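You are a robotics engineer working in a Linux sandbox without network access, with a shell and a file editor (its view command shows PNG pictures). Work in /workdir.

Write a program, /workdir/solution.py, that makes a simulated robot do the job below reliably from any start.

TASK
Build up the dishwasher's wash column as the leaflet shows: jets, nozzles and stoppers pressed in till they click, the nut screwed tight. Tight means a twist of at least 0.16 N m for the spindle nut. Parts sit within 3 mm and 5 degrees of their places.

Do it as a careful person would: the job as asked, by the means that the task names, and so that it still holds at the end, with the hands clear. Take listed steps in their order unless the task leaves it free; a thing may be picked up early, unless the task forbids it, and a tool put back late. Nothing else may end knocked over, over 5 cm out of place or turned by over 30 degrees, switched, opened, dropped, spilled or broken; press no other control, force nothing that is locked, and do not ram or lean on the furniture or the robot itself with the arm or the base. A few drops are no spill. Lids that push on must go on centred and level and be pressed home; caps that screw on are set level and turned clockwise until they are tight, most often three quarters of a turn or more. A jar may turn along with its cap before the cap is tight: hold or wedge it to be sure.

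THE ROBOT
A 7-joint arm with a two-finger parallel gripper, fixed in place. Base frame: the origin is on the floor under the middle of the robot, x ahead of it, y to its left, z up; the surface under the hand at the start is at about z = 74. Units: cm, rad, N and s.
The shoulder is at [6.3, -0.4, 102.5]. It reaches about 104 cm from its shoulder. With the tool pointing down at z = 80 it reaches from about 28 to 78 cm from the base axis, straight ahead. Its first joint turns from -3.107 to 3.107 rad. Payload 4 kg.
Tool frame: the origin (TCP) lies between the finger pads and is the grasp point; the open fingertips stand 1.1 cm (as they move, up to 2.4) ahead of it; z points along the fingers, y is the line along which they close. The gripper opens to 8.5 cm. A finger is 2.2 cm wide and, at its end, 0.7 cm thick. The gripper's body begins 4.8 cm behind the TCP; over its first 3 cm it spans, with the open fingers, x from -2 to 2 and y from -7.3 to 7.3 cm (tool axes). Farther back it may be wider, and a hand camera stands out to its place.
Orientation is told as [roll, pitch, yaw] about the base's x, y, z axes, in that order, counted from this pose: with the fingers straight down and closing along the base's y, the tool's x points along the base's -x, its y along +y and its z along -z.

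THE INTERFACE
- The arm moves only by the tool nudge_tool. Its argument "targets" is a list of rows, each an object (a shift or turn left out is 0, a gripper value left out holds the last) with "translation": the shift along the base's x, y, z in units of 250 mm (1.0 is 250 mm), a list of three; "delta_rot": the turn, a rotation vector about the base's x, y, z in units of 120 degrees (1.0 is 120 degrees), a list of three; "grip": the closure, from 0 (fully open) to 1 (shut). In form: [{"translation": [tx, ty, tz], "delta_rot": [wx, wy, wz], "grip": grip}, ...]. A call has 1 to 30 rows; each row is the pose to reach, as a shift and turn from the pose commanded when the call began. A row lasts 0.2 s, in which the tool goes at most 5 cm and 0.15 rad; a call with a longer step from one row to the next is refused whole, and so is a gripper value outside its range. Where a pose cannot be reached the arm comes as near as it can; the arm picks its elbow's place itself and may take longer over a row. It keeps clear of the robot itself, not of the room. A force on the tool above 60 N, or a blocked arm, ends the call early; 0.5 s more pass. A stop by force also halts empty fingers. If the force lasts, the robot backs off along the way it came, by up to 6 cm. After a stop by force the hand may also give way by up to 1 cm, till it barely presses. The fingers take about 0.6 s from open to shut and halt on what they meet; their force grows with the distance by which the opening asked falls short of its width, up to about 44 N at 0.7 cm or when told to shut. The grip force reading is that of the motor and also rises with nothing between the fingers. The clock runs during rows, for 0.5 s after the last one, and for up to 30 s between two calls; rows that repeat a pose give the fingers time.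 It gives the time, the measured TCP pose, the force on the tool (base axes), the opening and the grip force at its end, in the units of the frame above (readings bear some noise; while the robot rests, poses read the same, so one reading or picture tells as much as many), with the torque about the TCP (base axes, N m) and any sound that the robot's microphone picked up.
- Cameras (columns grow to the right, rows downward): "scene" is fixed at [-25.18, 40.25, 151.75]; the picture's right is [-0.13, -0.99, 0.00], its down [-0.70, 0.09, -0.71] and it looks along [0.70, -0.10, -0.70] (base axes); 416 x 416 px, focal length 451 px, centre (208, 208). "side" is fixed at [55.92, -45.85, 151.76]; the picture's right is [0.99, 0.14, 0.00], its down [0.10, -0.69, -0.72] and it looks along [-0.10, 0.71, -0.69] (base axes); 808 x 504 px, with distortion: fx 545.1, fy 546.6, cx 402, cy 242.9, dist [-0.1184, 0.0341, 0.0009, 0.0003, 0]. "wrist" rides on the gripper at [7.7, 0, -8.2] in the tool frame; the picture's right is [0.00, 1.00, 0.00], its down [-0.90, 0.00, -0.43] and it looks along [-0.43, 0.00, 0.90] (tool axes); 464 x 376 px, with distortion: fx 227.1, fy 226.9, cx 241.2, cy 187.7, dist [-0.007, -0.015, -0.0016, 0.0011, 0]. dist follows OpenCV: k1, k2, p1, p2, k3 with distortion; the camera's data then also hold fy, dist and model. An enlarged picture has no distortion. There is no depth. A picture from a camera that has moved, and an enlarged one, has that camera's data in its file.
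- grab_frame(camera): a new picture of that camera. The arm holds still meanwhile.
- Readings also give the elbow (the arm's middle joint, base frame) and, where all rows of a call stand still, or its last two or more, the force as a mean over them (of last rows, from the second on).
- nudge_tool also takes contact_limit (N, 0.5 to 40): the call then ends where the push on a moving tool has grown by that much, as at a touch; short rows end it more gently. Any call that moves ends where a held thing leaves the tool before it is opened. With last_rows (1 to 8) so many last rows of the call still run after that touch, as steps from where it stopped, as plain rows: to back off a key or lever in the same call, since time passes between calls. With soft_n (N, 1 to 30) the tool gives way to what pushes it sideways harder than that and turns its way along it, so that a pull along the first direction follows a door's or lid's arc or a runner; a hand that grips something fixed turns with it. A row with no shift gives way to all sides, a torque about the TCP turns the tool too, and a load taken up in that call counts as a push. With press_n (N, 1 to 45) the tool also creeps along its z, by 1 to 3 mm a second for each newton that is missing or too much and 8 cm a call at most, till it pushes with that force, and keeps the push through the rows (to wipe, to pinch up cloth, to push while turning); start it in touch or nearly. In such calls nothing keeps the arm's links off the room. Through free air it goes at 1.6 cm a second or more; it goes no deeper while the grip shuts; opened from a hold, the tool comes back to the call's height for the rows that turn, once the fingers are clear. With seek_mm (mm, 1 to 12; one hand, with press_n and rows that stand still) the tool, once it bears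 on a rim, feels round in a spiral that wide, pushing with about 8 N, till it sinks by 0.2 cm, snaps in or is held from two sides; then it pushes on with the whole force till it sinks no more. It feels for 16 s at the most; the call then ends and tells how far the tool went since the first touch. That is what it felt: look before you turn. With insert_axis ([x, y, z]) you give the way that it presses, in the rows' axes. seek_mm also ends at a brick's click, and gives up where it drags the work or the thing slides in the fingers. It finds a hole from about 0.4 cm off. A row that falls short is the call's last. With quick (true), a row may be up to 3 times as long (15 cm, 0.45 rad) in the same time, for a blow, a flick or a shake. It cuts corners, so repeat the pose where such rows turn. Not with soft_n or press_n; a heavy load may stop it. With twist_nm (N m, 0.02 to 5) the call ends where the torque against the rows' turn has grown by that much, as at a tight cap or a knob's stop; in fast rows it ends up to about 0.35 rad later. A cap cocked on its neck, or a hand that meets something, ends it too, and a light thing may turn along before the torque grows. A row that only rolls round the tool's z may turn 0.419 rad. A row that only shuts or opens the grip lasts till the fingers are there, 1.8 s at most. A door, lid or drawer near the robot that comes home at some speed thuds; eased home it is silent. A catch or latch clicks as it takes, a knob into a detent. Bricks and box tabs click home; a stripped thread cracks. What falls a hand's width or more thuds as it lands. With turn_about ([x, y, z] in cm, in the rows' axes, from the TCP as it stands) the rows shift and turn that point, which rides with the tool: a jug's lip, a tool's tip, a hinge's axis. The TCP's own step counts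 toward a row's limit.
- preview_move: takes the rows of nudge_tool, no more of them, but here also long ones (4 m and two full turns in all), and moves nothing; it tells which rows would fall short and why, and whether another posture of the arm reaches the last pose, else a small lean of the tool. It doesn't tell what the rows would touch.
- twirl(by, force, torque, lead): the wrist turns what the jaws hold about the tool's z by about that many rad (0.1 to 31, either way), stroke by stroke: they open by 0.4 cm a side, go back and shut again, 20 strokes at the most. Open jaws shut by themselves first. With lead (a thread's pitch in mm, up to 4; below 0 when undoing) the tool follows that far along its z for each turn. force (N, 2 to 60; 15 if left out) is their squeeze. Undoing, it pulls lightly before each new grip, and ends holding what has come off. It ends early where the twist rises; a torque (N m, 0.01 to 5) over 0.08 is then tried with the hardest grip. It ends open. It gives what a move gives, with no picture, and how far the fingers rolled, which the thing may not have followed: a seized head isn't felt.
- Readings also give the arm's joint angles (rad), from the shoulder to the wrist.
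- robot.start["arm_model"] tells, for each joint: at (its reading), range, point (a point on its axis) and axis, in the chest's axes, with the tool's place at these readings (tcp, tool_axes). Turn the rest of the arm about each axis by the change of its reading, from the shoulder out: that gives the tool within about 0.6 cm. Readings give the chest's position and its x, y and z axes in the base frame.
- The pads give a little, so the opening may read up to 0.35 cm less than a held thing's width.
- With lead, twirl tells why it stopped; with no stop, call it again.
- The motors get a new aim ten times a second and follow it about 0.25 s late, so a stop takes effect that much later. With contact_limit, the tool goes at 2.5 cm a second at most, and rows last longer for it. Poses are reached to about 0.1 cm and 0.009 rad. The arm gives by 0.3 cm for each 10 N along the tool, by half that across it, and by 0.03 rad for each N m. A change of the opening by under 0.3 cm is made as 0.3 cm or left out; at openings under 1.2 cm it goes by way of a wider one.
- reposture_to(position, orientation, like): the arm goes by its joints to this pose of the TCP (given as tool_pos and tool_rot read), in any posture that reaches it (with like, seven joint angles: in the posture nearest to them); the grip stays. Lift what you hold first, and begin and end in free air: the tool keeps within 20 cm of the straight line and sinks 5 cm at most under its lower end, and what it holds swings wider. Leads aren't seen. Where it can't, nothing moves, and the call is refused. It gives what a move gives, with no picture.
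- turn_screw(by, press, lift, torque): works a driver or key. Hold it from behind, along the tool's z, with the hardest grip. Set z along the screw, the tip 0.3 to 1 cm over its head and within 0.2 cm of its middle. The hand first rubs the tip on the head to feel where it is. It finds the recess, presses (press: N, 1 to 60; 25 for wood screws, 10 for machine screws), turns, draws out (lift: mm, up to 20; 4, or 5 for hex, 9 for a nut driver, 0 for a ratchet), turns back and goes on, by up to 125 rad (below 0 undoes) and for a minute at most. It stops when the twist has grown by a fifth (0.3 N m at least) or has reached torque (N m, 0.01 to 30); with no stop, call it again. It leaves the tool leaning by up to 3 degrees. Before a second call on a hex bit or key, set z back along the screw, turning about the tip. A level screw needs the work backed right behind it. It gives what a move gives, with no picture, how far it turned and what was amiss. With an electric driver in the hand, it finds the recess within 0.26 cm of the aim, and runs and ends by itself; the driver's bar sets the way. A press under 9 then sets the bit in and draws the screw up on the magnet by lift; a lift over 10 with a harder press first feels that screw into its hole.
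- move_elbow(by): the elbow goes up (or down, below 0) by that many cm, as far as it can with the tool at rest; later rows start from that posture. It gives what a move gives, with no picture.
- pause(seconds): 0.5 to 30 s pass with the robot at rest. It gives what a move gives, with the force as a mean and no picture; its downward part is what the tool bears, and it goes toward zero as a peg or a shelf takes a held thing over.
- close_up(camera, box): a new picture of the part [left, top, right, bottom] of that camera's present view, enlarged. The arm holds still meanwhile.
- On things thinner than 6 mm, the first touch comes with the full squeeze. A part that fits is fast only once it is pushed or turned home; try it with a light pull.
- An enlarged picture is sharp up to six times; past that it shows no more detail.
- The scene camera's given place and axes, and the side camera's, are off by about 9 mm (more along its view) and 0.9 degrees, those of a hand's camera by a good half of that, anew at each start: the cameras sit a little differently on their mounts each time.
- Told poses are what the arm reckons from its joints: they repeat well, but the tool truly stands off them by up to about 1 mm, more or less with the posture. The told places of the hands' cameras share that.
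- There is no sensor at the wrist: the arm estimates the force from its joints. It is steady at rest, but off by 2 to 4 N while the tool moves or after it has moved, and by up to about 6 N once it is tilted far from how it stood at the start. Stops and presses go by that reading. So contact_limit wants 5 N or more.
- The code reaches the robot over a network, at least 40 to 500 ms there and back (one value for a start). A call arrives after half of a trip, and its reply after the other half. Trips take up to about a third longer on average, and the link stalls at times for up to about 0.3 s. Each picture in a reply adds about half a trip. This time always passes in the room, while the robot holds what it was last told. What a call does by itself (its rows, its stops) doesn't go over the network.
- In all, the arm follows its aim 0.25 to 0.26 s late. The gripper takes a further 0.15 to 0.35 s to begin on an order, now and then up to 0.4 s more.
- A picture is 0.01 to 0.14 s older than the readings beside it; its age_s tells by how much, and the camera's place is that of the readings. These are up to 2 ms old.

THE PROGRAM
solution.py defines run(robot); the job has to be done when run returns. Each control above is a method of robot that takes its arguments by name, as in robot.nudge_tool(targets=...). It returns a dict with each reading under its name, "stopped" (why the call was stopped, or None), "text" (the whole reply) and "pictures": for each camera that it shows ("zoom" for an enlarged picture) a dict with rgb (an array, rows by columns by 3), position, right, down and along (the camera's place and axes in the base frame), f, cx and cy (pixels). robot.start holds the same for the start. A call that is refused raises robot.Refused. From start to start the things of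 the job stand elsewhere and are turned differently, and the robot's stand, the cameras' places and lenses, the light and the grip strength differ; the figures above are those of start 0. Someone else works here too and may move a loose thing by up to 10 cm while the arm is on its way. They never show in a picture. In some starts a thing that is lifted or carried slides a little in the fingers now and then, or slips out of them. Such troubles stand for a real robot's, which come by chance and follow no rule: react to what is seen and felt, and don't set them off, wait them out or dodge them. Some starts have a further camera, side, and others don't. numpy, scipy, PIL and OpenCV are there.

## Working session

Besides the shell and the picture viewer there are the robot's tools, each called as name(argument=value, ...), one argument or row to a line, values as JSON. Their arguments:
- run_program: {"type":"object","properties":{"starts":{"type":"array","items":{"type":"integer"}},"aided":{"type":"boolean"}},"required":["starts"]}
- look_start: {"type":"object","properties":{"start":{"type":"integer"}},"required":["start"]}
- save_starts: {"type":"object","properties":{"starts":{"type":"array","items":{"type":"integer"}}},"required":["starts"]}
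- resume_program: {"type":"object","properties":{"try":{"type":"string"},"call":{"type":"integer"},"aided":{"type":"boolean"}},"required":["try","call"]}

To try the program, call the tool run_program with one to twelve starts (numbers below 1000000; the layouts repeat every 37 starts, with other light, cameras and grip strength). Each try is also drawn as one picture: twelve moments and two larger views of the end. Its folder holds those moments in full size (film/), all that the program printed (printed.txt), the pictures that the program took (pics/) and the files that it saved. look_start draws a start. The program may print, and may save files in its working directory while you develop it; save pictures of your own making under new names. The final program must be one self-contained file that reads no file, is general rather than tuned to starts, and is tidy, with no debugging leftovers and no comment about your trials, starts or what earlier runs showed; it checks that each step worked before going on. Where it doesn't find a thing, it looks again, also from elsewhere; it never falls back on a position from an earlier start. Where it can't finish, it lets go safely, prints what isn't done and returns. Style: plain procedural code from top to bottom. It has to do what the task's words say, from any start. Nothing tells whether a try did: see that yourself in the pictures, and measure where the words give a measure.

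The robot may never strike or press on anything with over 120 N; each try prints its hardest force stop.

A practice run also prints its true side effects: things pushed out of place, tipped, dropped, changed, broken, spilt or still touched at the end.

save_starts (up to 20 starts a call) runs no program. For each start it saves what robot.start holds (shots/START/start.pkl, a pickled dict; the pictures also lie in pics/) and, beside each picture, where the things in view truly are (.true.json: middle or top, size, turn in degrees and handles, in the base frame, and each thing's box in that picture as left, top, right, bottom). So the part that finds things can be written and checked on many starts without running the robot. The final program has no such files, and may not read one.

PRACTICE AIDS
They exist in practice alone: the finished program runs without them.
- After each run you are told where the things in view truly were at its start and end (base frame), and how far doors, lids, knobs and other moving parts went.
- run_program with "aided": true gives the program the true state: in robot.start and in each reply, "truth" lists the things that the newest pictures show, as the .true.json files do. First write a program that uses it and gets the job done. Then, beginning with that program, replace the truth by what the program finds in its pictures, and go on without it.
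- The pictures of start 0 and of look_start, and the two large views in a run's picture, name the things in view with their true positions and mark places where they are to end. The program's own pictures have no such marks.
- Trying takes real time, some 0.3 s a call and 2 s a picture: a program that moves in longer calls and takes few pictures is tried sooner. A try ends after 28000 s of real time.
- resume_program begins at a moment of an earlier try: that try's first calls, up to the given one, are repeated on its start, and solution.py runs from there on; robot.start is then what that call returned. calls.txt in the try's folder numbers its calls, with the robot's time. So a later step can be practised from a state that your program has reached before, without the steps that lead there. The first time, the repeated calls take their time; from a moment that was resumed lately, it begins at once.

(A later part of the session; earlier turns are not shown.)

run_program(
  starts=[3,5,7,9,12,0,4,6,8,11,13,14],
)

```text
start 3: the program ran to its end; ended at 1878 s after 1079 calls; force stops 0; side effects: none; picture: runs/027_start3/film.png
truly, at the start (base frame, cm): wash column middle [52.5, 29.3, 81.1], turned -42.0 degrees; filter cup middle [44.7, 47.3, 76.1], turned 165.0 degrees; filter cup middle [76.9, 26.5, 76.1], turned 152.0 degrees; drain bung middle [77.2, 16.6, 76.2], turned 139.0 degrees; slip ring middle [33.2, 30.2, 74.8], turned 3.0 degrees; slip ring middle [64.5, 8.2, 74.8], turned 93.0 degrees; spacer bush middle [34.5, 36.5, 75.2], turned -118.0 degrees; wash arm middle [31.4, 51.3, 76.5], turned 45.0 degrees; rinse arm middle [76.7, 6.0, 76.2], turned 45.0 degrees; wash jet middle [29.2, 34.4, 75.2], turned 143.0 degrees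; wash jet middle [24.7, 30.6, 74.8], turned 167.0 degrees; wash jet middle [26.0, 62.9, 74.8], turned 155.0 degrees; wash jet middle [39.0, 43.8, 75.2], turned -51.0 degrees; arm stopper middle [23.8, 55.9, 75.0], turned -124.0 degrees; arm stopper middle [45.2, 55.2, 75.6], turned -45.0 degrees; rinse nozzle middle [74.8, -7.3, 74.7], turned 48.0 degrees
truly, at the end (base frame, cm): wash column middle [52.5, 29.3, 81.1], turned -42.0 degrees; filter cup middle [57.8, 25.8, 76.5], turned 56.0 degrees; filter cup middle [48.8, 34.3, 76.5], turned 127.0 degrees; drain bung middle [49.3, 25.9, 76.6], turned -134.0 degrees; slip ring middle [52.5, 29.2, 86.4], turned -120.0 degrees; slip ring middle [52.5, 29.2, 79.4], turned 174.0 degrees; spacer bush middle [52.5, 29.3, 83.2], turned 81.0 degrees; wash arm middle [52.5, 29.3, 81.1], turned -42.0 degrees; rinse arm middle [52.5, 29.2, 85.0], turned 47.0 degrees; wash jet middle [56.4, 25.8, 81.7], turned -154.0 degrees; wash jet middle [45.1, 35.9, 81.7], turned 50.0 degrees; wash jet middle [60.0, 22.6, 81.7], turned -133.0 degrees; wash jet middle [48.6, 32.7, 81.7], turned -119.0 degrees; arm stopper middle [63.3, 19.6, 81.7], turned 35.0 degrees; arm stopper middle [41.7, 38.9, 81.7], turned -72.0 degrees; rinse nozzle middle [48.1, 24.5, 85.6], turned 97.0 degrees

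start 5: the program ran to its end; ended at 1816 s after 1017 calls; force stops 0; side effects: none; picture: runs/027_start5/film.png
truly, at the start (base frame, cm): wash column middle [53.8, 29.6, 81.1], turned -44.0 degrees; filter cup middle [48.6, 69.6, 75.7], turned 154.0 degrees; filter cup middle [70.8, 21.4, 76.1], turned 50.0 degrees; drain bung middle [79.9, 19.1, 76.2], turned -45.0 degrees; slip ring middle [33.8, 32.3, 74.8], turned 48.0 degrees; slip ring middle [58.7, 7.1, 74.8], turned -45.0 degrees; spacer bush middle [41.7, 42.6, 75.2], turned -103.0 degrees; wash arm middle [28.1, 50.9, 76.4], turned 54.0 degrees; rinse arm middle [76.7, 6.0, 76.2], turned 45.0 degrees; wash jet middle [29.5, 35.7, 75.2], turned 138.0 degrees; wash jet middle [33.8, 39.6, 75.2], turned 117.0 degrees; wash jet middle [34.6, 44.6, 75.7], turned -45.0 degrees; wash jet middle [42.4, 48.5, 75.2], turned 104.0 degrees; arm stopper middle [23.9, 60.8, 75.0], turned -34.0 degrees; arm stopper middle [34.8, 49.9, 75.4], turned -158.0 degrees; rinse nozzle middle [60.6, -0.3, 75.2], turned 91.0 degrees
truly, at the end (base frame, cm): wash column middle [53.8, 29.6, 81.1], turned -44.0 degrees; filter cup middle [50.2, 34.7, 76.5], turned 5.0 degrees; filter cup middle [59.2, 26.1, 76.5], turned 0.0 degrees; drain bung middle [50.5, 26.3, 76.6], turned 57.0 degrees; slip ring middle [53.8, 29.6, 86.4], turned -37.0 degrees; slip ring middle [53.8, 29.6, 79.4], turned -15.0 degrees; spacer bush middle [53.8, 29.6, 83.2], turned -111.0 degrees; wash arm middle [53.8, 29.6, 81.1], turned -44.0 degrees; rinse arm middle [53.8, 29.6, 85.0], turned -135.0 degrees; wash jet middle [50.1, 33.2, 81.7], turned -106.0 degrees; wash jet middle [46.7, 36.6, 81.7], turned -150.0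 degrees; wash jet middle [57.5, 26.0, 81.7], turned 171.0 degrees; wash jet middle [61.0, 22.6, 81.7], turned -152.0 degrees; arm stopper middle [64.2, 19.5, 81.7], turned -17.0 degrees; arm stopper middle [43.4, 39.7, 81.7], turned 113.0 degrees; rinse nozzle middle [49.2, 24.9, 85.5], turned 99.0 degrees

start 7: the program ran to its end; ended at 1759 s after 1027 calls; force stops 0; side effects: none; picture: runs/027_start7/film.png
truly, at the start (base frame, cm): wash column middle [51.0, 30.4, 81.1], turned -38.0 degrees; filter cup middle [45.5, 51.7, 76.1], turned 155.0 degrees; filter cup middle [73.3, 30.0, 76.1], turned -107.0 degrees; drain bung middle [76.4, 22.6, 76.2], turned -45.0 degrees; slip ring middle [32.0, 36.3, 74.8], turned 134.0 degrees; slip ring middle [55.7, 7.6, 74.8], turned -98.0 degrees; spacer bush middle [42.6, 41.0, 74.8], turned 103.0 degrees; wash arm middle [27.9, 54.8, 76.5], turned 45.0 degrees; rinse arm middle [73.2, 9.5, 76.2], turned 45.0 degrees; wash jet middle [29.5, 49.4, 75.5], turned 145.0 degrees; wash jet middle [16.6, 50.7, 74.8], turned 11.0 degrees; wash jet middle [34.2, 46.6, 75.2], turned 36.0 degrees; wash jet middle [30.9, 65.3, 74.8], turned -54.0 degrees; arm stopper middle [34.9, 55.5, 75.4], turned 77.0 degrees; arm stopper middle [41.7, 58.7, 75.6], turned -45.0 degrees; rinse nozzle middle [62.0, 11.8, 75.1], turned 177.0 degrees
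truly, at the end (base frame, cm): wash column middle [51.0, 30.4, 81.1], turned -38.0 degrees; filter cup middle [56.7, 27.5, 76.5], turned -180.0 degrees; filter cup middle [47.0, 35.1, 76.5], turned -158.0 degrees; drain bung middle [48.1, 26.7, 76.6], turned -23.0 degrees; slip ring middle [51.1, 30.4, 79.4], turned 110.0 degrees; slip ring middle [51.0, 30.4, 86.4], turned -67.0 degrees; spacer bush middle [51.0, 30.5, 83.2], turned 14.0 degrees; wash arm middle [51.0, 30.5, 81.1], turned 48.0 degrees; rinse arm middle [51.0, 30.5, 85.0], turned 54.0 degrees; wash jet middle [44.3, 23.1, 81.7], turned -76.0 degrees; wash jet middle [54.6, 34.3, 81.7], turned -16.0 degrees; wash jet middle [57.8, 37.8, 81.7], turned -20.0 degrees; wash jet middle [47.5, 26.6, 81.7], turned -1.0 degrees; arm stopper middle [60.8, 41.2, 81.7], turned 48.0 degrees; arm stopper middle [41.3, 19.8, 81.7], turned 18.0 degrees; rinse nozzle middle [47.2, 25.2, 85.6], turned -178.0 degrees
 1758 1025 ENDED Unfinished('the wash arm is not seen on the spindle')

start 9: the program ran to its end; ended at 1503 s after 912 calls; force stops 0; side effects: none; picture: runs/027_start9/film.png
truly, at the start (base frame, cm): wash column middle [40.9, 28.9, 81.1], turned -85.0 degrees; filter cup middle [33.5, 49.7, 76.1], turned -140.0 degrees; filter cup middle [64.3, 28.7, 76.1], turned 12.0 degrees; drain bung middle [63.9, 18.8, 76.2], turned 54.0 degrees; slip ring middle [18.9, 35.6, 74.8], turned 167.0 degrees; slip ring middle [52.5, 11.3, 74.8], turned -50.0 degrees; spacer bush middle [24.2, 41.0, 75.2], turned -25.0 degrees; wash arm middle [20.8, 54.8, 76.5], turned 45.0 degrees; rinse arm middle [66.1, 9.6, 76.2], turned 45.0 degrees; wash jet middle [10.3, 51.8, 75.1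], turned 122.0 degrees; wash jet middle [14.2, 31.2, 74.8], turned -81.0 degrees; wash jet middle [31.1, 54.9, 75.7], turned 148.0 degrees; wash jet middle [25.3, 53.7, 75.2], turned 109.0 degrees; arm stopper middle [18.1, 65.5, 75.0], turned 40.0 degrees; arm stopper middle [22.3, 68.7, 75.0], turned 50.0 degrees; rinse nozzle middle [52.9, 0.3, 75.1], turned -167.0 degrees
truly, at the end (base frame, cm): wash column middle [40.9, 28.9, 81.1], turned -85.0 degrees; filter cup middle [41.6, 35.3, 76.5], turned -99.0 degrees; filter cup middle [42.6, 22.7, 76.5], turned 174.0 degrees; drain bung middle [36.1, 28.6, 76.6], turned 123.0 degrees; slip ring middle [40.8, 28.9, 86.4], turned 136.0 degrees; slip ring middle [40.8, 28.9, 79.4], turned -127.0 degrees; spacer bush middle [40.9, 28.9, 83.2], turned -37.0 degrees; wash arm middle [40.8, 28.9, 81.1], turned 94.0 degrees; rinse arm middle [40.8, 28.8, 85.0], turned 5.0 degrees; wash jet middle [41.2, 23.7, 81.7], turned 2.0 degrees; wash jet middle [41.5, 18.9, 81.7], turned -51.0 degrees; wash jet middle [40.4, 34.1, 81.7], turned -173.0 degrees; wash jet middle [40.1, 38.9, 81.7], turned 133.0 degrees; arm stopper middle [39.8, 43.4, 81.7], turned 7.0 degrees; arm stopper middle [41.9, 14.4, 81.7], turned 29.0 degrees; rinse nozzle middle [34.4, 28.2, 85.5], turned 86.0 degrees

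start 12: the program ran to its end; ended at 1616 s after 980 calls; force stops 0; side effects: none; picture: runs/027_start12/film.png
truly, at the start (base frame, cm): wash column middle [58.7, 30.5, 81.1], turned -43.0 degrees; filter cup middle [49.3, 47.3, 76.1], turned -82.0 degrees; filter cup middle [94.9, 26.3, 75.7], turned -5.0 degrees; drain bung middle [83.4, 22.7, 76.2], turned -45.0 degrees; slip ring middle [36.7, 35.9, 74.8], turned 36.0 degrees; slip ring middle [62.3, 7.2, 74.8], turned -125.0 degrees; spacer bush middle [43.8, 44.6, 75.2], turned -45.0 degrees; wash arm middle [35.0, 54.8, 76.5], turned 45.0 degrees; rinse arm middle [80.3, 9.6, 76.2], turned 45.0 degrees; wash jet middle [37.1, 41.8, 75.2], turned -98.0 degrees; wash jet middle [31.6, 37.8, 75.2], turned 146.0 degrees; wash jet middle [26.1, 59.2, 74.8], turned 61.0 degrees; wash jet middle [29.6, 64.4, 74.8], turned 159.0 degrees; arm stopper middle [44.4, 57.3, 75.5], turned -68.0 degrees; arm stopper middle [42.1, 48.8, 75.4], turned 123.0 degrees; rinse nozzle middle [74.5, 9.0, 75.1], turned 140.0 degrees
truly, at the end (base frame, cm): wash column middle [58.7, 30.5, 81.1], turned -43.0 degrees; filter cup middle [64.2, 27.2, 76.5], turned -134.0 degrees; filter cup middle [54.9, 35.6, 76.5], turned -36.0 degrees; drain bung middle [55.5, 27.1, 76.6], turned 28.0 degrees; slip ring middle [58.8, 30.5, 79.4], turned 63.0 degrees; slip ring middle [58.7, 30.5, 86.4], turned -126.0 degrees; spacer bush middle [58.8, 30.5, 83.2], turned -64.0 degrees; wash arm middle [58.8, 30.5, 81.1], turned -43.0 degrees; rinse arm middle [58.8, 30.5, 85.0], turned 47.0 degrees; wash jet middle [55.0, 34.1, 81.7], turned -94.0 degrees; wash jet middle [51.4, 37.3, 81.8], turned -164.0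 degrees; wash jet middle [62.6, 27.0, 81.7], turned -129.0 degrees; wash jet middle [66.1, 23.7, 81.7], turned -130.0 degrees; arm stopper middle [69.4, 20.7, 81.7], turned -88.0 degrees; arm stopper middle [48.1, 40.4, 81.7], turned 38.0 degrees; rinse nozzle middle [67.6, 40.0, 85.6], turned 173.0 degrees

start 0: the program ran to its end; ended at 1586 s after 904 calls; force stops 0; side effects: none; picture: runs/027_start0/film.png
truly, at the start (base frame, cm): wash column middle [47.8, 27.4, 81.1], turned -149.0 degrees; filter cup middle [43.0, 50.9, 76.1], turned -135.0 degrees; filter cup middle [68.7, 26.2, 76.1], turned 156.0 degrees; drain bung middle [72.8, 19.1, 76.2], turned -45.0 degrees; slip ring middle [25.4, 33.2, 74.8], turned -45.0 degrees; slip ring middle [55.4, 9.6, 74.8], turned 82.0 degrees; spacer bush middle [31.7, 37.2, 75.2], turned 13.0 degrees; wash arm middle [24.4, 51.3, 76.5], turned 45.0 degrees; rinse arm middle [78.0, 14.7, 76.2], turned -142.0 degrees; wash jet middle [12.6, 46.7, 74.8], turned 125.0 degrees; wash jet middle [19.1, 35.5, 75.2], turned 27.0 degrees; wash jet middle [27.6, 44.6, 75.7], turned -45.0 degrees; wash jet middle [18.4, 52.6, 74.8], turned -125.0 degrees; arm stopper middle [36.3, 49.1, 75.4], turned 53.0 degrees; arm stopper middle [38.2, 55.2, 75.6], turned -45.0 degrees; rinse nozzle middle [63.4, 0.0, 75.1], turned 143.0 degrees
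truly, at the end (base frame, cm): wash column middle [47.8, 27.4, 81.1], turned -149.0 degrees; filter cup middle [53.6, 29.6, 76.5], turned -130.0 degrees; filter cup middle [43.1, 23.3, 76.5], turned 166.0 degrees; drain bung middle [45.3, 31.4, 76.6], turned -94.0 degrees; slip ring middle [47.8, 27.4, 86.4], turned -159.0 degrees; slip ring middle [47.8, 27.5, 79.4], turned 82.0 degrees; spacer bush middle [47.8, 27.4, 83.2], turned -110.0 degrees; wash arm middle [47.8, 27.5, 81.1], turned 31.0 degrees; rinse arm middle [47.7, 27.4, 85.0], turned -58.0 degrees; wash jet middle [52.3, 30.1, 81.7], turned -126.0 degrees; wash jet middle [43.4, 24.8, 81.8], turned 56.0 degrees; wash jet middle [56.4, 32.6, 81.7], turned -89.0 degrees; wash jet middle [39.2, 22.3, 81.7], turned 130.0 degrees; arm stopper middle [60.3, 34.8, 81.7], turned -51.0 degrees; arm stopper middle [35.3, 20.1, 81.7], turned -29.0 degrees; rinse nozzle middle [40.9, 38.5, 85.6], turned 156.0 degrees

start 4: the program ran to its end; ended at 1590 s after 923 calls; force stops 0; side effects: none; picture: runs/027_start4/film.png
truly, at the start (base frame, cm): wash column middle [42.2, 37.5, 81.1], turned -62.0 degrees; filter cup middle [33.7, 56.2, 76.1], turned -2.0 degrees; filter cup middle [64.1, 36.1, 76.1], turned 50.0 degrees; drain bung middle [69.3, 29.7, 76.2], turned -45.0 degrees; slip ring middle [20.1, 41.4, 74.8], turned 154.0 degrees; slip ring middle [54.1, 18.6, 74.8], turned -111.0 degrees; spacer bush middle [29.7, 51.6, 75.2], turned -45.0 degrees; wash arm middle [30.9, 71.9, 76.4], turned 43.0 degrees; rinse arm middle [66.1, 16.6, 76.2], turned 45.0 degrees; wash jet middle [10.0, 64.2, 74.8], turned -47.0 degrees; wash jet middle [13.6, 49.7, 75.2], turned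 83.0 degrees; wash jet middle [17.3, 69.4, 74.8], turned 73.0 degrees; wash jet middle [21.3, 71.4, 74.8], turned -179.0 degrees; arm stopper middle [12.6, 67.8, 75.0], turned 97.0 degrees; arm stopper middle [34.6, 65.8, 75.6], turned -45.0 degrees; rinse nozzle middle [52.7, 8.7, 75.1], turned 120.0 degrees
truly, at the end (base frame, cm): wash column middle [42.2, 37.5, 81.1], turned -62.0 degrees; filter cup middle [40.4, 43.5, 76.5], turned 41.0 degrees; filter cup middle [46.3, 32.5, 76.5], turned 43.0 degrees; drain bung middle [38.1, 35.3, 76.6], turned -147.0 degrees; slip ring middle [42.2, 37.4, 86.4], turned 157.0 degrees; slip ring middle [42.1, 37.4, 79.4], turned 161.0 degrees; spacer bush middle [42.1, 37.5, 83.2], turned 30.0 degrees; wash arm middle [42.2, 37.4, 81.1], turned 117.0 degrees; rinse arm middle [42.2, 37.4, 85.0], turned 28.0 degrees; wash jet middle [37.6, 46.3, 81.7], turned -161.0 degrees; wash jet middle [39.8, 42.1, 81.7], turned -173.0 degrees; wash jet middle [44.5, 32.8, 81.7], turned -99.0 degrees; wash jet middle [46.7, 28.5, 81.7], turned -128.0 degrees; arm stopper middle [35.6, 50.4, 81.7], turned 110.0 degrees; arm stopper middle [48.8, 24.5, 81.7], turned 57.0 degrees; rinse nozzle middle [36.5, 34.4, 85.6], turned -60.0 degrees

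start 6: the program ran to its end; ended at 1934 s after 1018 calls; force stops 0; side effects: none; picture: runs/027_start6/film.png
truly, at the start (base frame, cm): wash column middle [50.8, 36.9, 81.1], turned -48.0 degrees; filter cup middle [45.2, 60.1, 76.1], turned -45.0 degrees; filter cup middle [71.5, 36.7, 76.1], turned 50.0 degrees; drain bung middle [74.7, 24.4, 76.2], turned -89.0 degrees; slip ring middle [34.4, 53.0, 74.8], turned 156.0 degrees; slip ring middle [70.3, 0.3, 74.4], turned 70.0 degrees; spacer bush middle [38.6, 45.4, 74.8], turned 156.0 degrees; wash arm middle [27.9, 61.9, 76.5], turned 45.0 degrees; rinse arm middle [73.2, 16.6, 76.2], turned 45.0 degrees; wash jet middle [29.9, 48.9, 75.2], turned 84.0 degrees; wash jet middle [26.3, 54.5, 75.2], turned 177.0 degrees; wash jet middle [30.0, 58.3, 75.2], turned 0.0 degrees; wash jet middle [39.5, 59.6, 75.2], turned 82.0 degrees; arm stopper middle [25.7, 74.2, 75.0], turned 4.0 degrees; arm stopper middle [23.8, 69.6, 75.0], turned 50.0 degrees; rinse nozzle middle [58.8, 19.1, 75.1], turned 109.0 degrees
truly, at the end (base frame, cm): wash column middle [50.8, 36.9, 81.1], turned -48.0 degrees; filter cup middle [47.6, 42.3, 76.5], turned -117.0 degrees; filter cup middle [55.9, 33.2, 76.5], turned 82.0 degrees; drain bung middle [47.3, 33.9, 76.6], turned -37.0 degrees; slip ring middle [50.9, 36.9, 79.4], turned 23.0 degrees; slip ring middle [50.9, 36.9, 86.4], turned 78.0 degrees; spacer bush middle [50.8, 37.0, 83.2], turned 156.0 degrees; wash arm middle [50.9, 37.0, 81.1], turned -47.0 degrees; rinse arm middle [50.9, 36.9, 85.0], turned 42.0 degrees; wash jet middle [54.4, 33.1, 81.7], turned -162.0 degrees; wash jet middle [47.3, 40.8, 81.7], turned 71.0 degrees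; wash jet middle [44.1, 44.3, 81.7], turned 16.0 degrees; wash jet middle [57.7, 29.6, 81.7], turned -162.0 degrees; arm stopper middle [60.7, 26.3, 81.7], turned -58.0 degrees; arm stopper middle [41.0, 47.6, 81.7], turned 164.0 degrees; rinse nozzle middle [55.7, 41.2, 85.5], turned -180.0 degrees

start 8: the program ran to its end; ended at 669 s after 529 calls; force stops 0; side effects: arm stopper4 is still touched; picture: runs/027_start8/film.png
truly, at the start (base frame, cm): wash column middle [42.7, 30.8, 81.1], turned 145.0 degrees; filter cup middle [41.7, 56.6, 76.1], turned -45.0 degrees; filter cup middle [66.6, 29.9, 76.1], turned -78.0 degrees; drain bung middle [71.6, 21.1, 76.2], turned 149.0 degrees; slip ring middle [26.6, 41.7, 74.8], turned -115.0 degrees; slip ring middle [51.6, 14.2, 74.8], turned -45.0 degrees; spacer bush middle [33.2, 48.1, 75.2], turned -45.0 degrees; wash arm middle [24.4, 58.3, 76.5], turned 45.0 degrees; rinse arm middle [69.6, 13.1, 76.2], turned 45.0 degrees; wash jet middle [8.0, 45.9, 74.8], turned -65.0 degrees; wash jet middle [21.2, 40.0, 75.2], turned 59.0 degrees; wash jet middle [22.3, 64.8, 75.1], turned 136.0 degrees; wash jet middle [17.3, 64.9, 74.8], turned -12.0 degrees; arm stopper middle [30.2, 59.2, 75.4], turned 48.0 degrees; arm stopper middle [37.1, 65.1, 75.4], turned 141.0 degrees; rinse nozzle middle [63.9, 12.2, 75.1], turned 154.0 degrees
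truly, at the end (base frame, cm): wash column middle [42.7, 30.8, 81.1], turned 145.0 degrees; filter cup middle [36.9, 33.5, 76.5], turned 82.0 degrees; filter cup middle [47.0, 26.2, 76.5], turned -16.0 degrees; drain bung middle [45.5, 34.7, 76.6], turned -62.0 degrees; slip ring middle [26.6, 41.7, 74.8], turned -115.0 degrees; slip ring middle [42.7, 30.9, 79.4], turned -26.0 degrees; spacer bush middle [33.2, 48.1, 75.2], turned -45.0 degrees; wash arm middle [42.7, 30.9, 81.1], turned -36.0 degrees; rinse arm middle [69.6, 13.1, 76.2], turned 45.0 degrees; wash jet middle [8.0, 45.9, 74.8], turned -65.0 degrees; wash jet middle [21.2, 40.0, 75.2], turned 59.0 degrees; wash jet middle [22.3, 64.8, 75.1], turned 136.0 degrees; wash jet middle [17.3, 64.9, 74.8], turned -12.0 degrees; arm stopper middle [33.1, 32.7, 114.2], turned -151.0 degrees; arm stopper middle [54.4, 22.3, 81.6], turned 75.0 degrees; rinse nozzle middle [63.7, 12.6, 75.1], turned 114.0 degrees
  669 498 ENDED Unfinished('the stopper could not be mounted')

start 11: the program ran to its end; ended at 1633 s after 953 calls; force stops 0; side effects: none; picture: runs/027_start11/film.png
truly, at the start (base frame, cm): wash column middle [49.3, 38.3, 81.1], turned 87.0 degrees; filter cup middle [43.1, 55.5, 76.1], turned -20.0 degrees; filter cup middle [69.0, 34.1, 76.1], turned -156.0 degrees; drain bung middle [73.0, 26.9, 76.2], turned 28.0 degrees; slip ring middle [29.5, 45.1, 74.8], turned -33.0 degrees; slip ring middle [53.0, 16.1, 74.8], turned 71.0 degrees; spacer bush middle [38.4, 50.6, 75.2], turned 139.0 degrees; wash arm middle [27.9, 61.9, 76.5], turned 45.0 degrees; rinse arm middle [73.2, 16.6, 76.2], turned 45.0 degrees; wash jet middle [24.0, 48.1, 75.7], turned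 -45.0 degrees; wash jet middle [27.1, 54.2, 75.2], turned 0.0 degrees; wash jet middle [32.1, 61.0, 75.2], turned 113.0 degrees; wash jet middle [35.9, 55.9, 75.2], turned 32.0 degrees; arm stopper middle [29.5, 57.1, 75.4], turned -151.0 degrees; arm stopper middle [20.6, 69.3, 75.0], turned 68.0 degrees; rinse nozzle middle [59.0, 8.8, 75.1], turned 34.0 degrees
truly, at the end (base frame, cm): wash column middle [49.3, 38.3, 81.1], turned 87.0 degrees; filter cup middle [47.8, 32.3, 76.5], turned 0.0 degrees; filter cup middle [48.6, 44.5, 76.5], turned 125.0 degrees; drain bung middle [53.9, 38.1, 76.6], turned 180.0 degrees; slip ring middle [49.3, 38.3, 86.4], turned -36.0 degrees; slip ring middle [49.3, 38.2, 79.4], turned 64.0 degrees; spacer bush middle [49.3, 38.3, 83.2], turned 56.0 degrees; wash arm middle [49.3, 38.3, 81.1], turned 87.0 degrees; rinse arm middle [49.3, 38.3, 85.0], turned -3.0 degrees; wash jet middle [49.0, 33.2, 81.7], turned -158.0 degrees; wash jet middle [49.6, 43.5, 81.7], turned 161.0 degrees; wash jet middle [49.9, 48.3, 81.7], turned 139.0 degrees; wash jet middle [48.7, 28.4, 81.7], turned -179.0 degrees; arm stopper middle [48.4, 23.9, 81.7], turned 100.0 degrees; arm stopper middle [50.2, 52.8, 81.6], turned 35.0 degrees; rinse nozzle middle [42.8, 38.7, 85.6], turned 128.0 degrees

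start 13: the program ran to its end; ended at 1828 s after 1014 calls; force stops 0; side effects: none; picture: runs/027_start13/film.png
truly, at the start (base frame, cm): wash column middle [51.3, 25.8, 81.1], turned -45.0 degrees; filter cup middle [40.2, 41.4, 76.1], turned -17.0 degrees; filter cup middle [71.4, 19.8, 76.1], turned -45.0 degrees; drain bung middle [76.6, 16.7, 76.2], turned -57.0 degrees; slip ring middle [29.0, 29.7, 74.8], turned -45.0 degrees; slip ring middle [54.6, 1.6, 74.8], turned 93.0 degrees; spacer bush middle [37.6, 24.0, 74.8], turned -119.0 degrees; wash arm middle [27.9, 47.7, 76.5], turned 45.0 degrees; rinse arm middle [73.2, 2.5, 76.2], turned 45.0 degrees; wash jet middle [25.9, 31.7, 75.2], turned 55.0 degrees; wash jet middle [15.6, 42.1, 75.1], turned 107.0 degrees; wash jet middle [23.5, 59.0, 74.8], turned 122.0 degrees; wash jet middle [24.7, 53.1, 74.8], turned 109.0 degrees; arm stopper middle [19.8, 56.1, 75.0], turned -45.0 degrees; arm stopper middle [44.5, 51.6, 75.4], turned -118.0 degrees; rinse nozzle middle [64.5, -1.6, 75.1], turned -147.0 degrees
truly, at the end (base frame, cm): wash column middle [51.3, 25.8, 81.1], turned -45.0 degrees; filter cup middle [56.6, 22.3, 76.5], turned -22.0 degrees; filter cup middle [47.7, 31.2, 76.5], turned -71.0 degrees; drain bung middle [47.9, 22.6, 76.6], turned 37.0 degrees; slip ring middle [51.2, 25.9, 86.4], turned -12.0 degrees; slip ring middle [51.3, 25.8, 79.4], turned 64.0 degrees; spacer bush middle [51.2, 25.8, 83.2], turned -180.0 degrees; wash arm middle [51.2, 25.8, 81.1], turned -44.0 degrees; rinse arm middle [51.2, 25.9, 85.0], turned 44.0 degrees; wash jet middle [54.9, 22.2, 81.7], turned -111.0 degrees; wash jet middle [47.5, 29.5, 81.7], turned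 -132.0 degrees; wash jet middle [44.1, 32.9, 81.8], turned -126.0 degrees; wash jet middle [58.4, 18.8, 81.7], turned -16.0 degrees; arm stopper middle [61.6, 15.7, 81.7], turned -120.0 degrees; arm stopper middle [40.9, 36.0, 81.7], turned -73.0 degrees; rinse nozzle middle [41.9, 16.8, 85.6], turned -84.0 degrees

start 14: the program ran to its end; ended at 1540 s after 913 calls; force stops 0; side effects: none; picture: runs/027_start14/film.png
truly, at the start (base frame, cm): wash column middle [41.7, 31.3, 81.1], turned -146.0 degrees; filter cup middle [41.7, 56.6, 76.1], turned -45.0 degrees; filter cup middle [65.3, 29.6, 76.1], turned -78.0 degrees; drain bung middle [72.8, 26.2, 76.2], turned -45.0 degrees; slip ring middle [23.5, 40.4, 74.8], turned 107.0 degrees; slip ring middle [72.3, 3.0, 74.4], turned 18.0 degrees; spacer bush middle [29.7, 41.0, 75.2], turned 111.0 degrees; wash arm middle [24.4, 58.3, 76.5], turned 45.0 degrees; rinse arm middle [69.7, 13.1, 76.2], turned 45.0 degrees; wash jet middle [14.2, 55.6, 74.8], turned 88.0 degrees; wash jet middle [24.0, 48.1, 75.7], turned -45.0 degrees; wash jet middle [35.6, 55.0, 75.2], turned 62.0 degrees; wash jet middle [15.6, 65.3, 74.8], turned -17.0 degrees; arm stopper middle [30.1, 49.6, 75.4], turned 0.0 degrees; arm stopper middle [22.2, 67.4, 75.0], turned 76.0 degrees; rinse nozzle middle [53.1, 6.8, 75.1], turned 93.0 degrees
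truly, at the end (base frame, cm): wash column middle [41.7, 31.3, 81.1], turned -146.0 degrees; filter cup middle [47.6, 33.9, 76.5], turned -18.0 degrees; filter cup middle [37.4, 26.8, 76.5], turned 176.0 degrees; drain bung middle [39.0, 35.2, 76.6], turned 179.0 degrees; slip ring middle [41.7, 31.3, 86.4], turned -153.0 degrees; slip ring middle [41.8, 31.3, 79.4], turned 37.0 degrees; spacer bush middle [41.7, 31.3, 83.2], turned 19.0 degrees; wash arm middle [41.7, 31.3, 81.1], turned 34.0 degrees; rinse arm middle [41.8, 31.4, 85.0], turned 124.0 degrees; wash jet middle [33.4, 25.8, 81.7], turned 62.0 degrees; wash jet middle [37.4, 28.4, 81.7], turned -16.0 degrees; wash jet middle [50.1, 36.8, 81.7], turned -59.0 degrees; wash jet middle [46.1, 34.2, 81.7], turned -55.0 degrees; arm stopper middle [29.7, 23.3, 81.7], turned 80.0 degrees; arm stopper middle [53.8, 39.3, 81.7], turned 30.0 degrees; rinse nozzle middle [45.3, 26.0, 85.6], turned -175.0 degrees
```

```bash
cd /workdir/runs; for s in 3 5 7 9 12 0 4 6 8 11 13 14; do echo "== $s: $(tail -1 027_start$s/out.txt | cut -c1-100)"; grep SETBACK 027_start$s/out.txt | cut -c1-150 | head -12; done
```

```text
== 3:  1876 1077 DONE
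  782 503 !! SETBACK in take the jet has moved [30.24 34.5  80.42] w 2.39 [0.759, 0.654, -0.223, 1.848, 0.11, 0.714, -0.902] #135
  866 557 !! SETBACK in take the jet has moved [39.1  43.79 80.29] w 3.01 [0.93, 0.817, 0.012, 1.447, -0.007, 0.88, 0.894] #144
  910 589 !! SETBACK in sight_hole the wash arm has turned [ 54.39  19.21 101.16] w 1.55 [-0.033, 0.632, 0.063, 1.424, -0.848, 1.45, 2.112] #151
  921 597 !! SETBACK in sight_hole the wash arm has turned [ 54.35  19.21 101.33] w 1.55 [-0.038, 0.635, 0.061, 1.426, -0.855, 1.454, 2.126] #154
  931 605 !! SETBACK in sight_hole the wash arm has turned [ 54.38  19.21 101.34] w 1.55 [-0.023, 0.634, 0.084, 1.422, -0.86, 1.464, 2.129] #157
  983 637 !! SETBACK in sight_hole the wash arm has turned [ 54.37  19.17 101.28] w 1.55 [-0.075, 0.635, -0.007, 1.417, -0.815, 1.433, 2.096] #164
 1323 855 !! SETBACK in take the nozzle is not where it was [74.14 -8.15 80.  ] w 2.85 [-0.101, 1.098, 0.159, 0.824, -0.239, 1.185, -2.047] #206
 1422 917 !! SETBACK in sight_hole the rinse arm has turned [ 48.47  32.16 107.97] w 1.36 [1.038, 0.51, 0.407, 1.141, 0.093, 1.456, -1.325] #220
== 5:  1814 1015 DONE
  263 182 !! SETBACK in take the cup is not where it was [70.82 21.25 82.11] w 5.76 [0.293, 1.124, -0.079, 0.696, 0.072, 1.326, 0.967] #82
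  599 388 !! SETBACK in take the jet has moved [43.52 47.95 80.71] w 2.45 [0.785, 0.99, -0.093, 1.065, -0.091, 1.161, -1.145] #124
  662 423 !! SETBACK in take the jet has moved [33.8  39.48 80.26] w 3.56 [1.044, 0.703, 0.14, 1.71, -0.14, 0.735, -1.667] #130
  761 484 !! SETBACK in take the jet has moved [29.67 35.37 80.22] w 3.74 [1.189, 0.63, 0.305, 1.906, -0.3, 0.654, -1.456] #139
 1093 681 !! SETBACK in take the nozzle has moved [61.22  4.23 80.26] w 3.02 [0.04, 0.829, -0.066, 1.424, 0.072, 0.888, -0.976] #172
 1666 919 !! SETBACK in sight_arm the rinse arm is not seen on the spindle [ 52.1   21.97 110.02] w 8.53 [0.297, 0.508, -0.284, 1.033, 0.14, 1.62, 0.8
 1672 924 !! SETBACK in sight_arm the rinse arm is not seen on the spindle [ 52.1   22.   110.05] w 8.53 [0.298, 0.508, -0.286, 1.031, 0.14, 1.623, 0.
== 7:  1758 1025 ENDED Unfinished('the wash arm is not seen on the spindle')
 1067 711 !! SETBACK in take the nozzle has moved [73.3  14.89 80.27] w 2.84 [0.323, 1.173, 0.374, 0.667, -0.347, 1.347, -0.14] #174
 1199 790 !! SETBACK in take the nozzle is not where it was [29.36 38.94 80.39] w 2.77 [1.014, 0.681, -0.099, 1.766, 0.206, 0.745, 1.0] #186
 1268 833 !! SETBACK in take the nozzle has moved [61.67 11.97 80.28] w 3.24 [0.124, 0.866, -0.162, 1.351, 0.157, 0.934, 2.016] #196
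 1375 902 !! SETBACK in take the nozzle has moved [69.41 12.19 80.31] w 2.05 [0.19, 1.026, -0.002, 0.97, 0.007, 1.145, -0.976] #207
 1749 1018 !! SETBACK in sight_arm the wash arm is not seen on the spindle [ 46.83  36.91 106.12] w 8.53 [0.869, 0.597, 0.284, 0.993, -0.159, 1.567, -
 1752 1021 !! SETBACK in sight_arm the wash arm is not seen on the spindle [ 46.85  36.89 106.13] w 8.53 [0.867, 0.599, 0.283, 0.991, -0.159, 1.569, -
 1756 1024 !! SETBACK in sight_arm the wash arm is not seen on the spindle [ 46.87  36.87 106.1 ] w 8.53 [0.866, 0.599, 0.279, 0.991, -0.157, 1.567, -
== 9:  1502 910 DONE
  356 259 !! SETBACK in feel_in the wash arm has slid in the fingers [40.88 28.64 92.32] w 3.00 [0.518, 0.471, -0.236, 1.677, 0.119, 1.002, 0.852] #97
  522 380 !! SETBACK in take the jet has moved [25.34 53.9  80.28] w 3.44 [1.367, 0.871, 0.265, 1.346, -0.244, 0.958, -1.925] #120
== 12:  1614 978 DONE
  392 293 !! SETBACK in slide_in the stopper has slid in the fingers [47.7  39.82 86.32] w 1.95 [0.801, 0.796, 0.079, 1.26, -0.063, 1.094, 0.112] #103
  606 434 !! SETBACK in take the jet has moved [37.05 41.81 80.23] w 3.77 [1.103, 0.777, 0.288, 1.566, -0.271, 0.836, 1.904] #127
  888 629 !! SETBACK in take the nozzle has moved [73.84  8.05 80.37] w 2.16 [0.166, 1.08, 0.234, 0.862, -0.307, 1.168, -2.096] #165
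  976 683 !! SETBACK in take the nozzle has moved [78.84 20.5  80.6 ] w 3.64 [0.105, 1.215, -0.775, 0.833, 1.042, 1.098, -0.962] #174
== 0:  1584 902 DONE
  534 375 !! SETBACK in take the jet is not where it was [53.92  7.16 80.59] w 3.00 [0.358, 0.822, 0.422, 1.51, -0.389, 1.07, 0.024] #119
== 4:  1588 921 DONE
  221 161 !! SETBACK in take the bung is not where it was [69.24 29.28 82.49] w 4.05 [0.4, 1.098, 0.119, 0.75, -0.279, 1.25, -1.84] #75
 1021 675 !! SETBACK in take the nozzle has moved [65.77 27.33 80.46] w 2.84 [0.597, 1.138, 0.469, 0.77, -0.379, 1.363, 0.777] #172
 1067 706 !! SETBACK in take the nozzle has moved [53.64  9.02 80.44] w 2.16 [0.333, 0.756, 0.223, 1.597, -0.166, 0.897, 0.344] #178
 1148 760 !! SETBACK in touch_down a finger met something [52.65  9.13 77.25] w 1.87 [0.3, 0.75, 0.162, 1.751, -0.178, 0.654, 0.363] #187
== 6:  1931 1016 DONE
  636 385 !! SETBACK in take the jet has moved [40.05 58.35 80.38] w 2.99 [0.995, 1.033, 0.058, 0.97, -0.229, 1.065, -1.988] #119
  914 550 !! SETBACK in take the jet has moved [29.88 58.28 80.23] w 3.60 [1.126, 0.995, -0.124, 1.056, 0.117, 1.103, 1.133] #146
 1296 767 !! SETBACK in take the nozzle has moved [58.31 18.07 80.39] w 2.75 [0.482, 0.805, 0.321, 1.51, -0.403, 0.84, -1.965] #184
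 1355 804 !! SETBACK in take the nozzle has moved [72.46 19.03 80.4 ] w 2.84 [0.169, 1.23, -0.332, 0.548, 0.243, 1.421, -1.18] #190
== 8:   669 498 ENDED Unfinished('the stopper could not be mounted')
  202 160 !! SETBACK in take stopped in row 7: the force on the tool changed by as much as was asked; the commanded pose now lies on the row's line, a
  282 208 !! SETBACK in take the cup is not where it was [66.49 29.94 82.18] w 5.71 [0.508, 1.098, 0.166, 0.747, -0.157, 1.309, -0.651] #86
  539 365 !! SETBACK in travel the arm fell short [32.15 32.78 99.11] w 1.95 [2.426, 0.649, 1.323, 2.159, -2.623, -0.548, 1.426] #120
  542 367 !! SETBACK in act reposture_to was refused: it found no way there; nothing moved [ 32.07  32.85 110.05] w 1.95 [2.627, 0.656, 1.744, 1.963, 
  559 383 !! SETBACK in travel the arm fell short [32.01 33.27 98.33] w 1.95 [2.412, 0.653, 1.241, 2.203, -2.421, -0.515, 1.204] #124
  563 385 !! SETBACK in act reposture_to was refused: it found no way there; nothing moved [ 31.87  33.2  110.06] w 1.95 [2.665, 0.688, 1.763, 2.016, 
  571 391 !! SETBACK in travel the arm fell short [32.13 32.75 99.2 ] w 1.95 [2.431, 0.653, 1.328, 2.162, -2.621, -0.546, 1.429] #126
  574 393 !! SETBACK in act reposture_to was refused: it found no way there; nothing moved [ 31.94  32.94 110.06] w 1.95 [2.635, 0.663, 1.745, 1.97, -
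  576 395 !! SETBACK in travel the arm fell short [ 32.1   32.87 109.92] w 1.95 [2.63, 0.653, 1.742, 1.97, -2.948, -0.763, 1.974] #126
  578 397 !! SETBACK in act reposture_to was refused: it found no way there; nothing moved [ 32.06  32.84 113.06] w 1.95 [2.651, 0.672, 1.838, 1.901, 
  580 399 !! SETBACK in travel the arm fell short [ 32.15  32.81 112.85] w 1.95 [2.646, 0.672, 1.833, 1.906, -3.023, -0.827, 2.1] #126
  582 401 !! SETBACK in act reposture_to was refused: it found no way there; nothing moved [ 32.11  32.78 115.96] w 1.95 [2.662, 0.667, 1.899, 1.834, 
== 11:  1631 951 DONE
  446 314 !! SETBACK in take the fingers missed the stopper [20.58 69.51 77.34] w 3.41 [1.398, 1.197, 0.204, 0.693, -0.265, 1.21, -2.288] #108
  583 406 !! SETBACK in take the jet has moved [32.34 60.8  80.4 ] w 3.04 [1.316, 1.091, 0.436, 0.878, -0.41, 1.243, -1.878] #125
  903 611 !! SETBACK in take the nozzle has moved [63.7  13.04 80.32] w 3.20 [0.335, 0.904, 0.229, 1.264, -0.215, 1.0, -0.803] #161
 1120 746 !! SETBACK in take the nozzle has moved [79.42 29.69 80.6 ] w 3.64 [0.271, 1.196, -0.414, 0.707, 0.487, 0.951, -0.236] #183
 1132 753 !! SETBACK in touch_down stopped in row 6: the force on the tool changed by as much as was asked; the commanded pose now lies on the row's l
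== 13:  1826 1012 DONE
  246 166 !! SETBACK in feel_in the bung has slid in the fingers [47.83 22.49 82.99] w 2.45 [0.522, 0.607, 0.243, 1.845, -0.559, 0.688, -1.555] #77
  706 437 !! SETBACK in take the jet has moved [25.89 31.68 80.26] w 3.67 [1.213, 0.553, 0.283, 2.08, -0.283, 0.548, -1.55] #128
 1146 718 !! SETBACK in take the nozzle has moved [70.6   4.69 80.44] w 2.85 [0.162, 1.075, 0.358, 0.894, -0.41, 1.274, -0.885] #180
 1202 751 !! SETBACK in take the nozzle has moved [64.39 -1.21 80.25] w 2.85 [-0.187, 0.916, -0.323, 1.279, 0.305, 0.991, 1.744] #186
== 14:  1538 911 DONE
  596 428 !! SETBACK in take the jet has moved [35.69 54.96 80.27] w 3.73 [1.243, 0.983, 0.374, 1.117, -0.342, 1.091, 1.491] #145
  893 618 !! SETBACK in take the nozzle has moved [56.13 18.51 80.49] w 2.85 [0.274, 0.798, -0.22, 1.52, 0.33, 0.853, 1.503] #180
  972 670 !! SETBACK in take the nozzle has moved [70.87 23.85 80.45] w 2.80 [0.251, 1.189, -0.372, 0.654, 0.356, 1.337, 0.323] #189
 1084 741 !! SETBACK in take the nozzle has moved [52.95  6.76 81.12] w 2.35 [0.044, 0.682, -0.15, 1.728, 0.143, 0.742, -0.449] #200
```

```bash
cd /workdir/runs; awk '/MOUNT stopper/{n++} n>=2' 027_start8/out.txt | cut -c1-220 | head -70
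```

```text
  512 348 MOUNT stopper
  512 348   > search
  512 348   plan stopper seat [30.12 59.17 75.47] tilt 90 lean -5 85 head 70 w 2.00 3.40 cost 0.92 0.63 short 0 
  517 351     fit refit_loose stopper share 0.83 d [ 0.03 -0.04  0.05] turn [0. 0. 0.] #116
  523 357     held d [ 0.05  0.   -0.13] y -0.00 -0 [0.83, 0.83] #117
  524 358    taken w 1.95 held [-1.31  0.    1.82] lean 85 [0.93, 0.83, 0.83] #117
  524 358   seat [14.4  0.   0. ] lean 85 head -33 short 0.00
  534 360       joints nudge_tool slide_in [2.684, 1.944, 1.337, 2.414, -2.573, 0.333, 0.59] [29.56, 38.7, 85.42] lean 81 from -0.08
  536 361       joints move_elbow slide_in [2.644, 1.833, 1.248, 2.412, -3.033, 0.286, 1.075] [29.54, 38.73, 85.42] lean 81 from 1.34
  536 363     held d [0.   0.   0.01] y 0.00 -0 [0.92, 0.92] #118
  536 364     arm wash arm share 0.46 d [-0.08  0.   -0.02] dyaw 0.16 off -0.77 #119
  539 365       joints nudge_tool sight_arm [2.426, 0.649, 1.323, 2.159, -2.623, -0.548, 1.426] [32.23, 32.78, 99.11] lean 54 from 0.00
  539 365 !! SETBACK in travel the arm fell short [32.15 32.78 99.11] w 1.95 [2.426, 0.649, 1.323, 2.159, -2.623, -0.548, 1.426] #120
  539 365   > regain
  542 367       joints nudge_tool regain [2.627, 0.656, 1.744, 1.963, -2.955, -0.775, 1.979] [32.15, 32.85, 110.05] lean 53 from 1.45
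  542 367 !! SETBACK in act reposture_to was refused: it found no way there; nothing moved [ 32.07  32.85 110.05] w 1.95 [2.627, 0.656, 1.744, 1.963, -2.955, -0.775, 1.979] #120
  543 368       joints move_elbow regain [2.627, 0.656, 1.742, 1.963, -2.953, -0.773, 1.977] [32.16, 32.82, 110.02] lean 53 from 1.74
  543 368   seat [14.4  0.   0. ] lean 85 head -33 short 0.00
  547 369       joints nudge_tool slide_in [2.693, 1.93, 1.279, 2.393, -2.791, 0.227, 0.768] [29.65, 38.42, 86.14] lean 85 from 1.74
  548 370       joints move_elbow slide_in [2.679, 1.897, 1.253, 2.393, -2.993, 0.215, 0.977] [29.64, 38.4, 86.17] lean 85 from 1.28
  549 372     held d [0.01 0.   0.01] y 0.00 -0 [0.9, 0.9] #120
  549 373     arm wash arm share 0.61 d [-0.13 -0.01 -0.04] dyaw -0.04 off -0.98 #121
  550 374       joints nudge_tool slide_in [2.688, 1.916, 1.237, 2.382, -3.002, 0.213, 0.962] [29.56, 38.58, 85.47] lean 85 from 0.00
  556 381     held d [0.02 0.   0.01] y 0.00 -0 [0.93, 0.93] #122
  556 382     arm wash arm share 0.46 d [-0.07  0.02 -0.01] dyaw 0.12 off -0.85 #123
  559 383       joints nudge_tool sight_arm [2.412, 0.653, 1.241, 2.203, -2.421, -0.515, 1.204] [32.09, 33.27, 98.33] lean 56 from 0.00
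  559 383 !! SETBACK in travel the arm fell short [32.01 33.27 98.33] w 1.95 [2.412, 0.653, 1.241, 2.203, -2.421, -0.515, 1.204] #124
  559 383   > regain
  563 385       joints nudge_tool regain [2.665, 0.688, 1.763, 2.016, -2.927, -0.693, 1.962] [31.95, 33.2, 110.06] lean 56 from 1.37
  563 385 !! SETBACK in act reposture_to was refused: it found no way there; nothing moved [ 31.87  33.2  110.06] w 1.95 [2.665, 0.688, 1.763, 2.016, -2.927, -0.693, 1.962] #124
  564 386       joints move_elbow regain [2.665, 0.688, 1.763, 2.018, -2.925, -0.691, 1.96] [31.97, 33.16, 110.01] lean 56 from 1.76
  564 386   seat [14.4  0.   0. ] lean 85 head -33 short 0.00
  567 387       joints nudge_tool slide_in [2.688, 1.916, 1.225, 2.386, -3.082, 0.225, 1.03] [29.48, 38.7, 85.28] lean 85 from 1.76
  568 388       joints move_elbow slide_in [2.684, 1.915, 1.225, 2.386, -3.079, 0.225, 1.035] [29.54, 38.67, 85.27] lean 85 from 1.23
  568 389     held d [0.01 0.   0.02] y 0.00 -0 [0.91, 0.91] #124
  568 390     arm wash arm share 0.39 d [-0.05  0.04 -0.  ] dyaw 2.35 off 1.37 #125
  571 391       joints nudge_tool sight_arm [2.431, 0.653, 1.328, 2.162, -2.621, -0.546, 1.429] [32.21, 32.75, 99.19] lean 54 from 0.00
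  571 391 !! SETBACK in travel the arm fell short [32.13 32.75 99.2 ] w 1.95 [2.431, 0.653, 1.328, 2.162, -2.621, -0.546, 1.429] #126
  571 391   > regain
  574 393       joints nudge_tool regain [2.635, 0.663, 1.745, 1.97, -2.95, -0.763, 1.972] [32.02, 32.94, 110.05] lean 54 from 1.45
  574 393 !! SETBACK in act reposture_to was refused: it found no way there; nothing moved [ 31.94  32.94 110.06] w 1.95 [2.635, 0.663, 1.745, 1.97, -2.95, -0.763, 1.972] #126
  575 394       joints move_elbow regain [2.634, 0.663, 1.744, 1.972, -2.948, -0.763, 1.97] [32.06, 32.9, 110.01] lean 54 from 1.75
  575 394   > park
  576 395 !! SETBACK in travel the arm fell short [ 32.1   32.87 109.92] w 1.95 [2.63, 0.653, 1.742, 1.97, -2.948, -0.763, 1.974] #126
  576 395   > regain
  578 397 !! SETBACK in act reposture_to was refused: it found no way there; nothing moved [ 32.06  32.84 113.06] w 1.95 [2.651, 0.672, 1.838, 1.901, -3.023, -0.834, 2.101] #126
  579 398       joints move_elbow regain [2.649, 0.672, 1.838, 1.901, -3.023, -0.834, 2.101] [32.14, 32.84, 113.05] lean 53 from 1.84
  579 398   > park
  580 399 !! SETBACK in travel the arm fell short [ 32.15  32.81 112.85] w 1.95 [2.646, 0.672, 1.833, 1.906, -3.023, -0.827, 2.1] #126
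  580 399   > regain
  582 401 !! SETBACK in act reposture_to was refused: it found no way there; nothing moved [ 32.11  32.78 115.96] w 1.95 [2.662, 0.667, 1.899, 1.834, -3.049, -0.902, 2.175] #126
  583 402       joints move_elbow regain [2.66, 0.667, 1.899, 1.834, -3.049, -0.901, 2.175] [32.2, 32.77, 115.94] lean 53 from 1.90
  583 402   > park
  584 403 !! SETBACK in travel the arm fell short [ 32.12  32.77 115.95] w 1.95 [2.66, 0.667, 1.897, 1.834, -3.049, -0.901, 2.175] #126
  584 403   > regain
  586 405 !! SETBACK in act reposture_to was refused: it found no way there; nothing moved [ 32.15  32.79 116.03] w 1.95 [2.662, 0.665, 1.899, 1.831, -3.047, -0.904, 2.175] #126
  587 406       joints move_elbow regain [2.662, 0.665, 1.899, 1.831, -3.047, -0.904, 2.175] [32.22, 32.79, 116.02] lean 53 from 1.90
  587 406   > park
  588 407 !! SETBACK in travel the arm fell short [ 32.15  32.79 116.03] w 1.95 [2.662, 0.665, 1.899, 1.831, -3.047, -0.904, 2.175] #126
  588 407   > regain
  589 409 !! SETBACK in act reposture_to was refused: it found no way there; nothing moved [ 32.15  32.79 116.03] w 1.95 [2.662, 0.665, 1.899, 1.831, -3.047, -0.904, 2.175] #126
  590 410       joints move_elbow regain [2.662, 0.665, 1.899, 1.831, -3.047, -0.904, 2.175] [32.23, 32.79, 116.02] lean 53 from 1.90
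  590 410   > park
  591 411 !! SETBACK in travel the arm fell short [ 32.15  32.79 116.03] w 1.95 [2.662, 0.665, 1.899, 1.831, -3.047, -0.904, 2.175] #126
  591 411   > regain
  593 413 !! SETBACK in act reposture_to was refused: it found no way there; nothing moved [ 32.15  32.79 116.03] w 1.95 [2.662, 0.665, 1.899, 1.831, -3.047, -0.904, 2.175] #126
  594 414       joints move_elbow regain [2.662, 0.665, 1.899, 1.831, -3.047, -0.904, 2.175] [32.23, 32.79, 116.02] lean 53 from 1.90
  594 414   > park
  595 415 !! SETBACK in travel the arm fell short [ 32.15  32.79 116.03] w 1.95 [2.662, 0.665, 1.899, 1.831, -3.047, -0.904, 2.175] #126
  595 415   > regain
```

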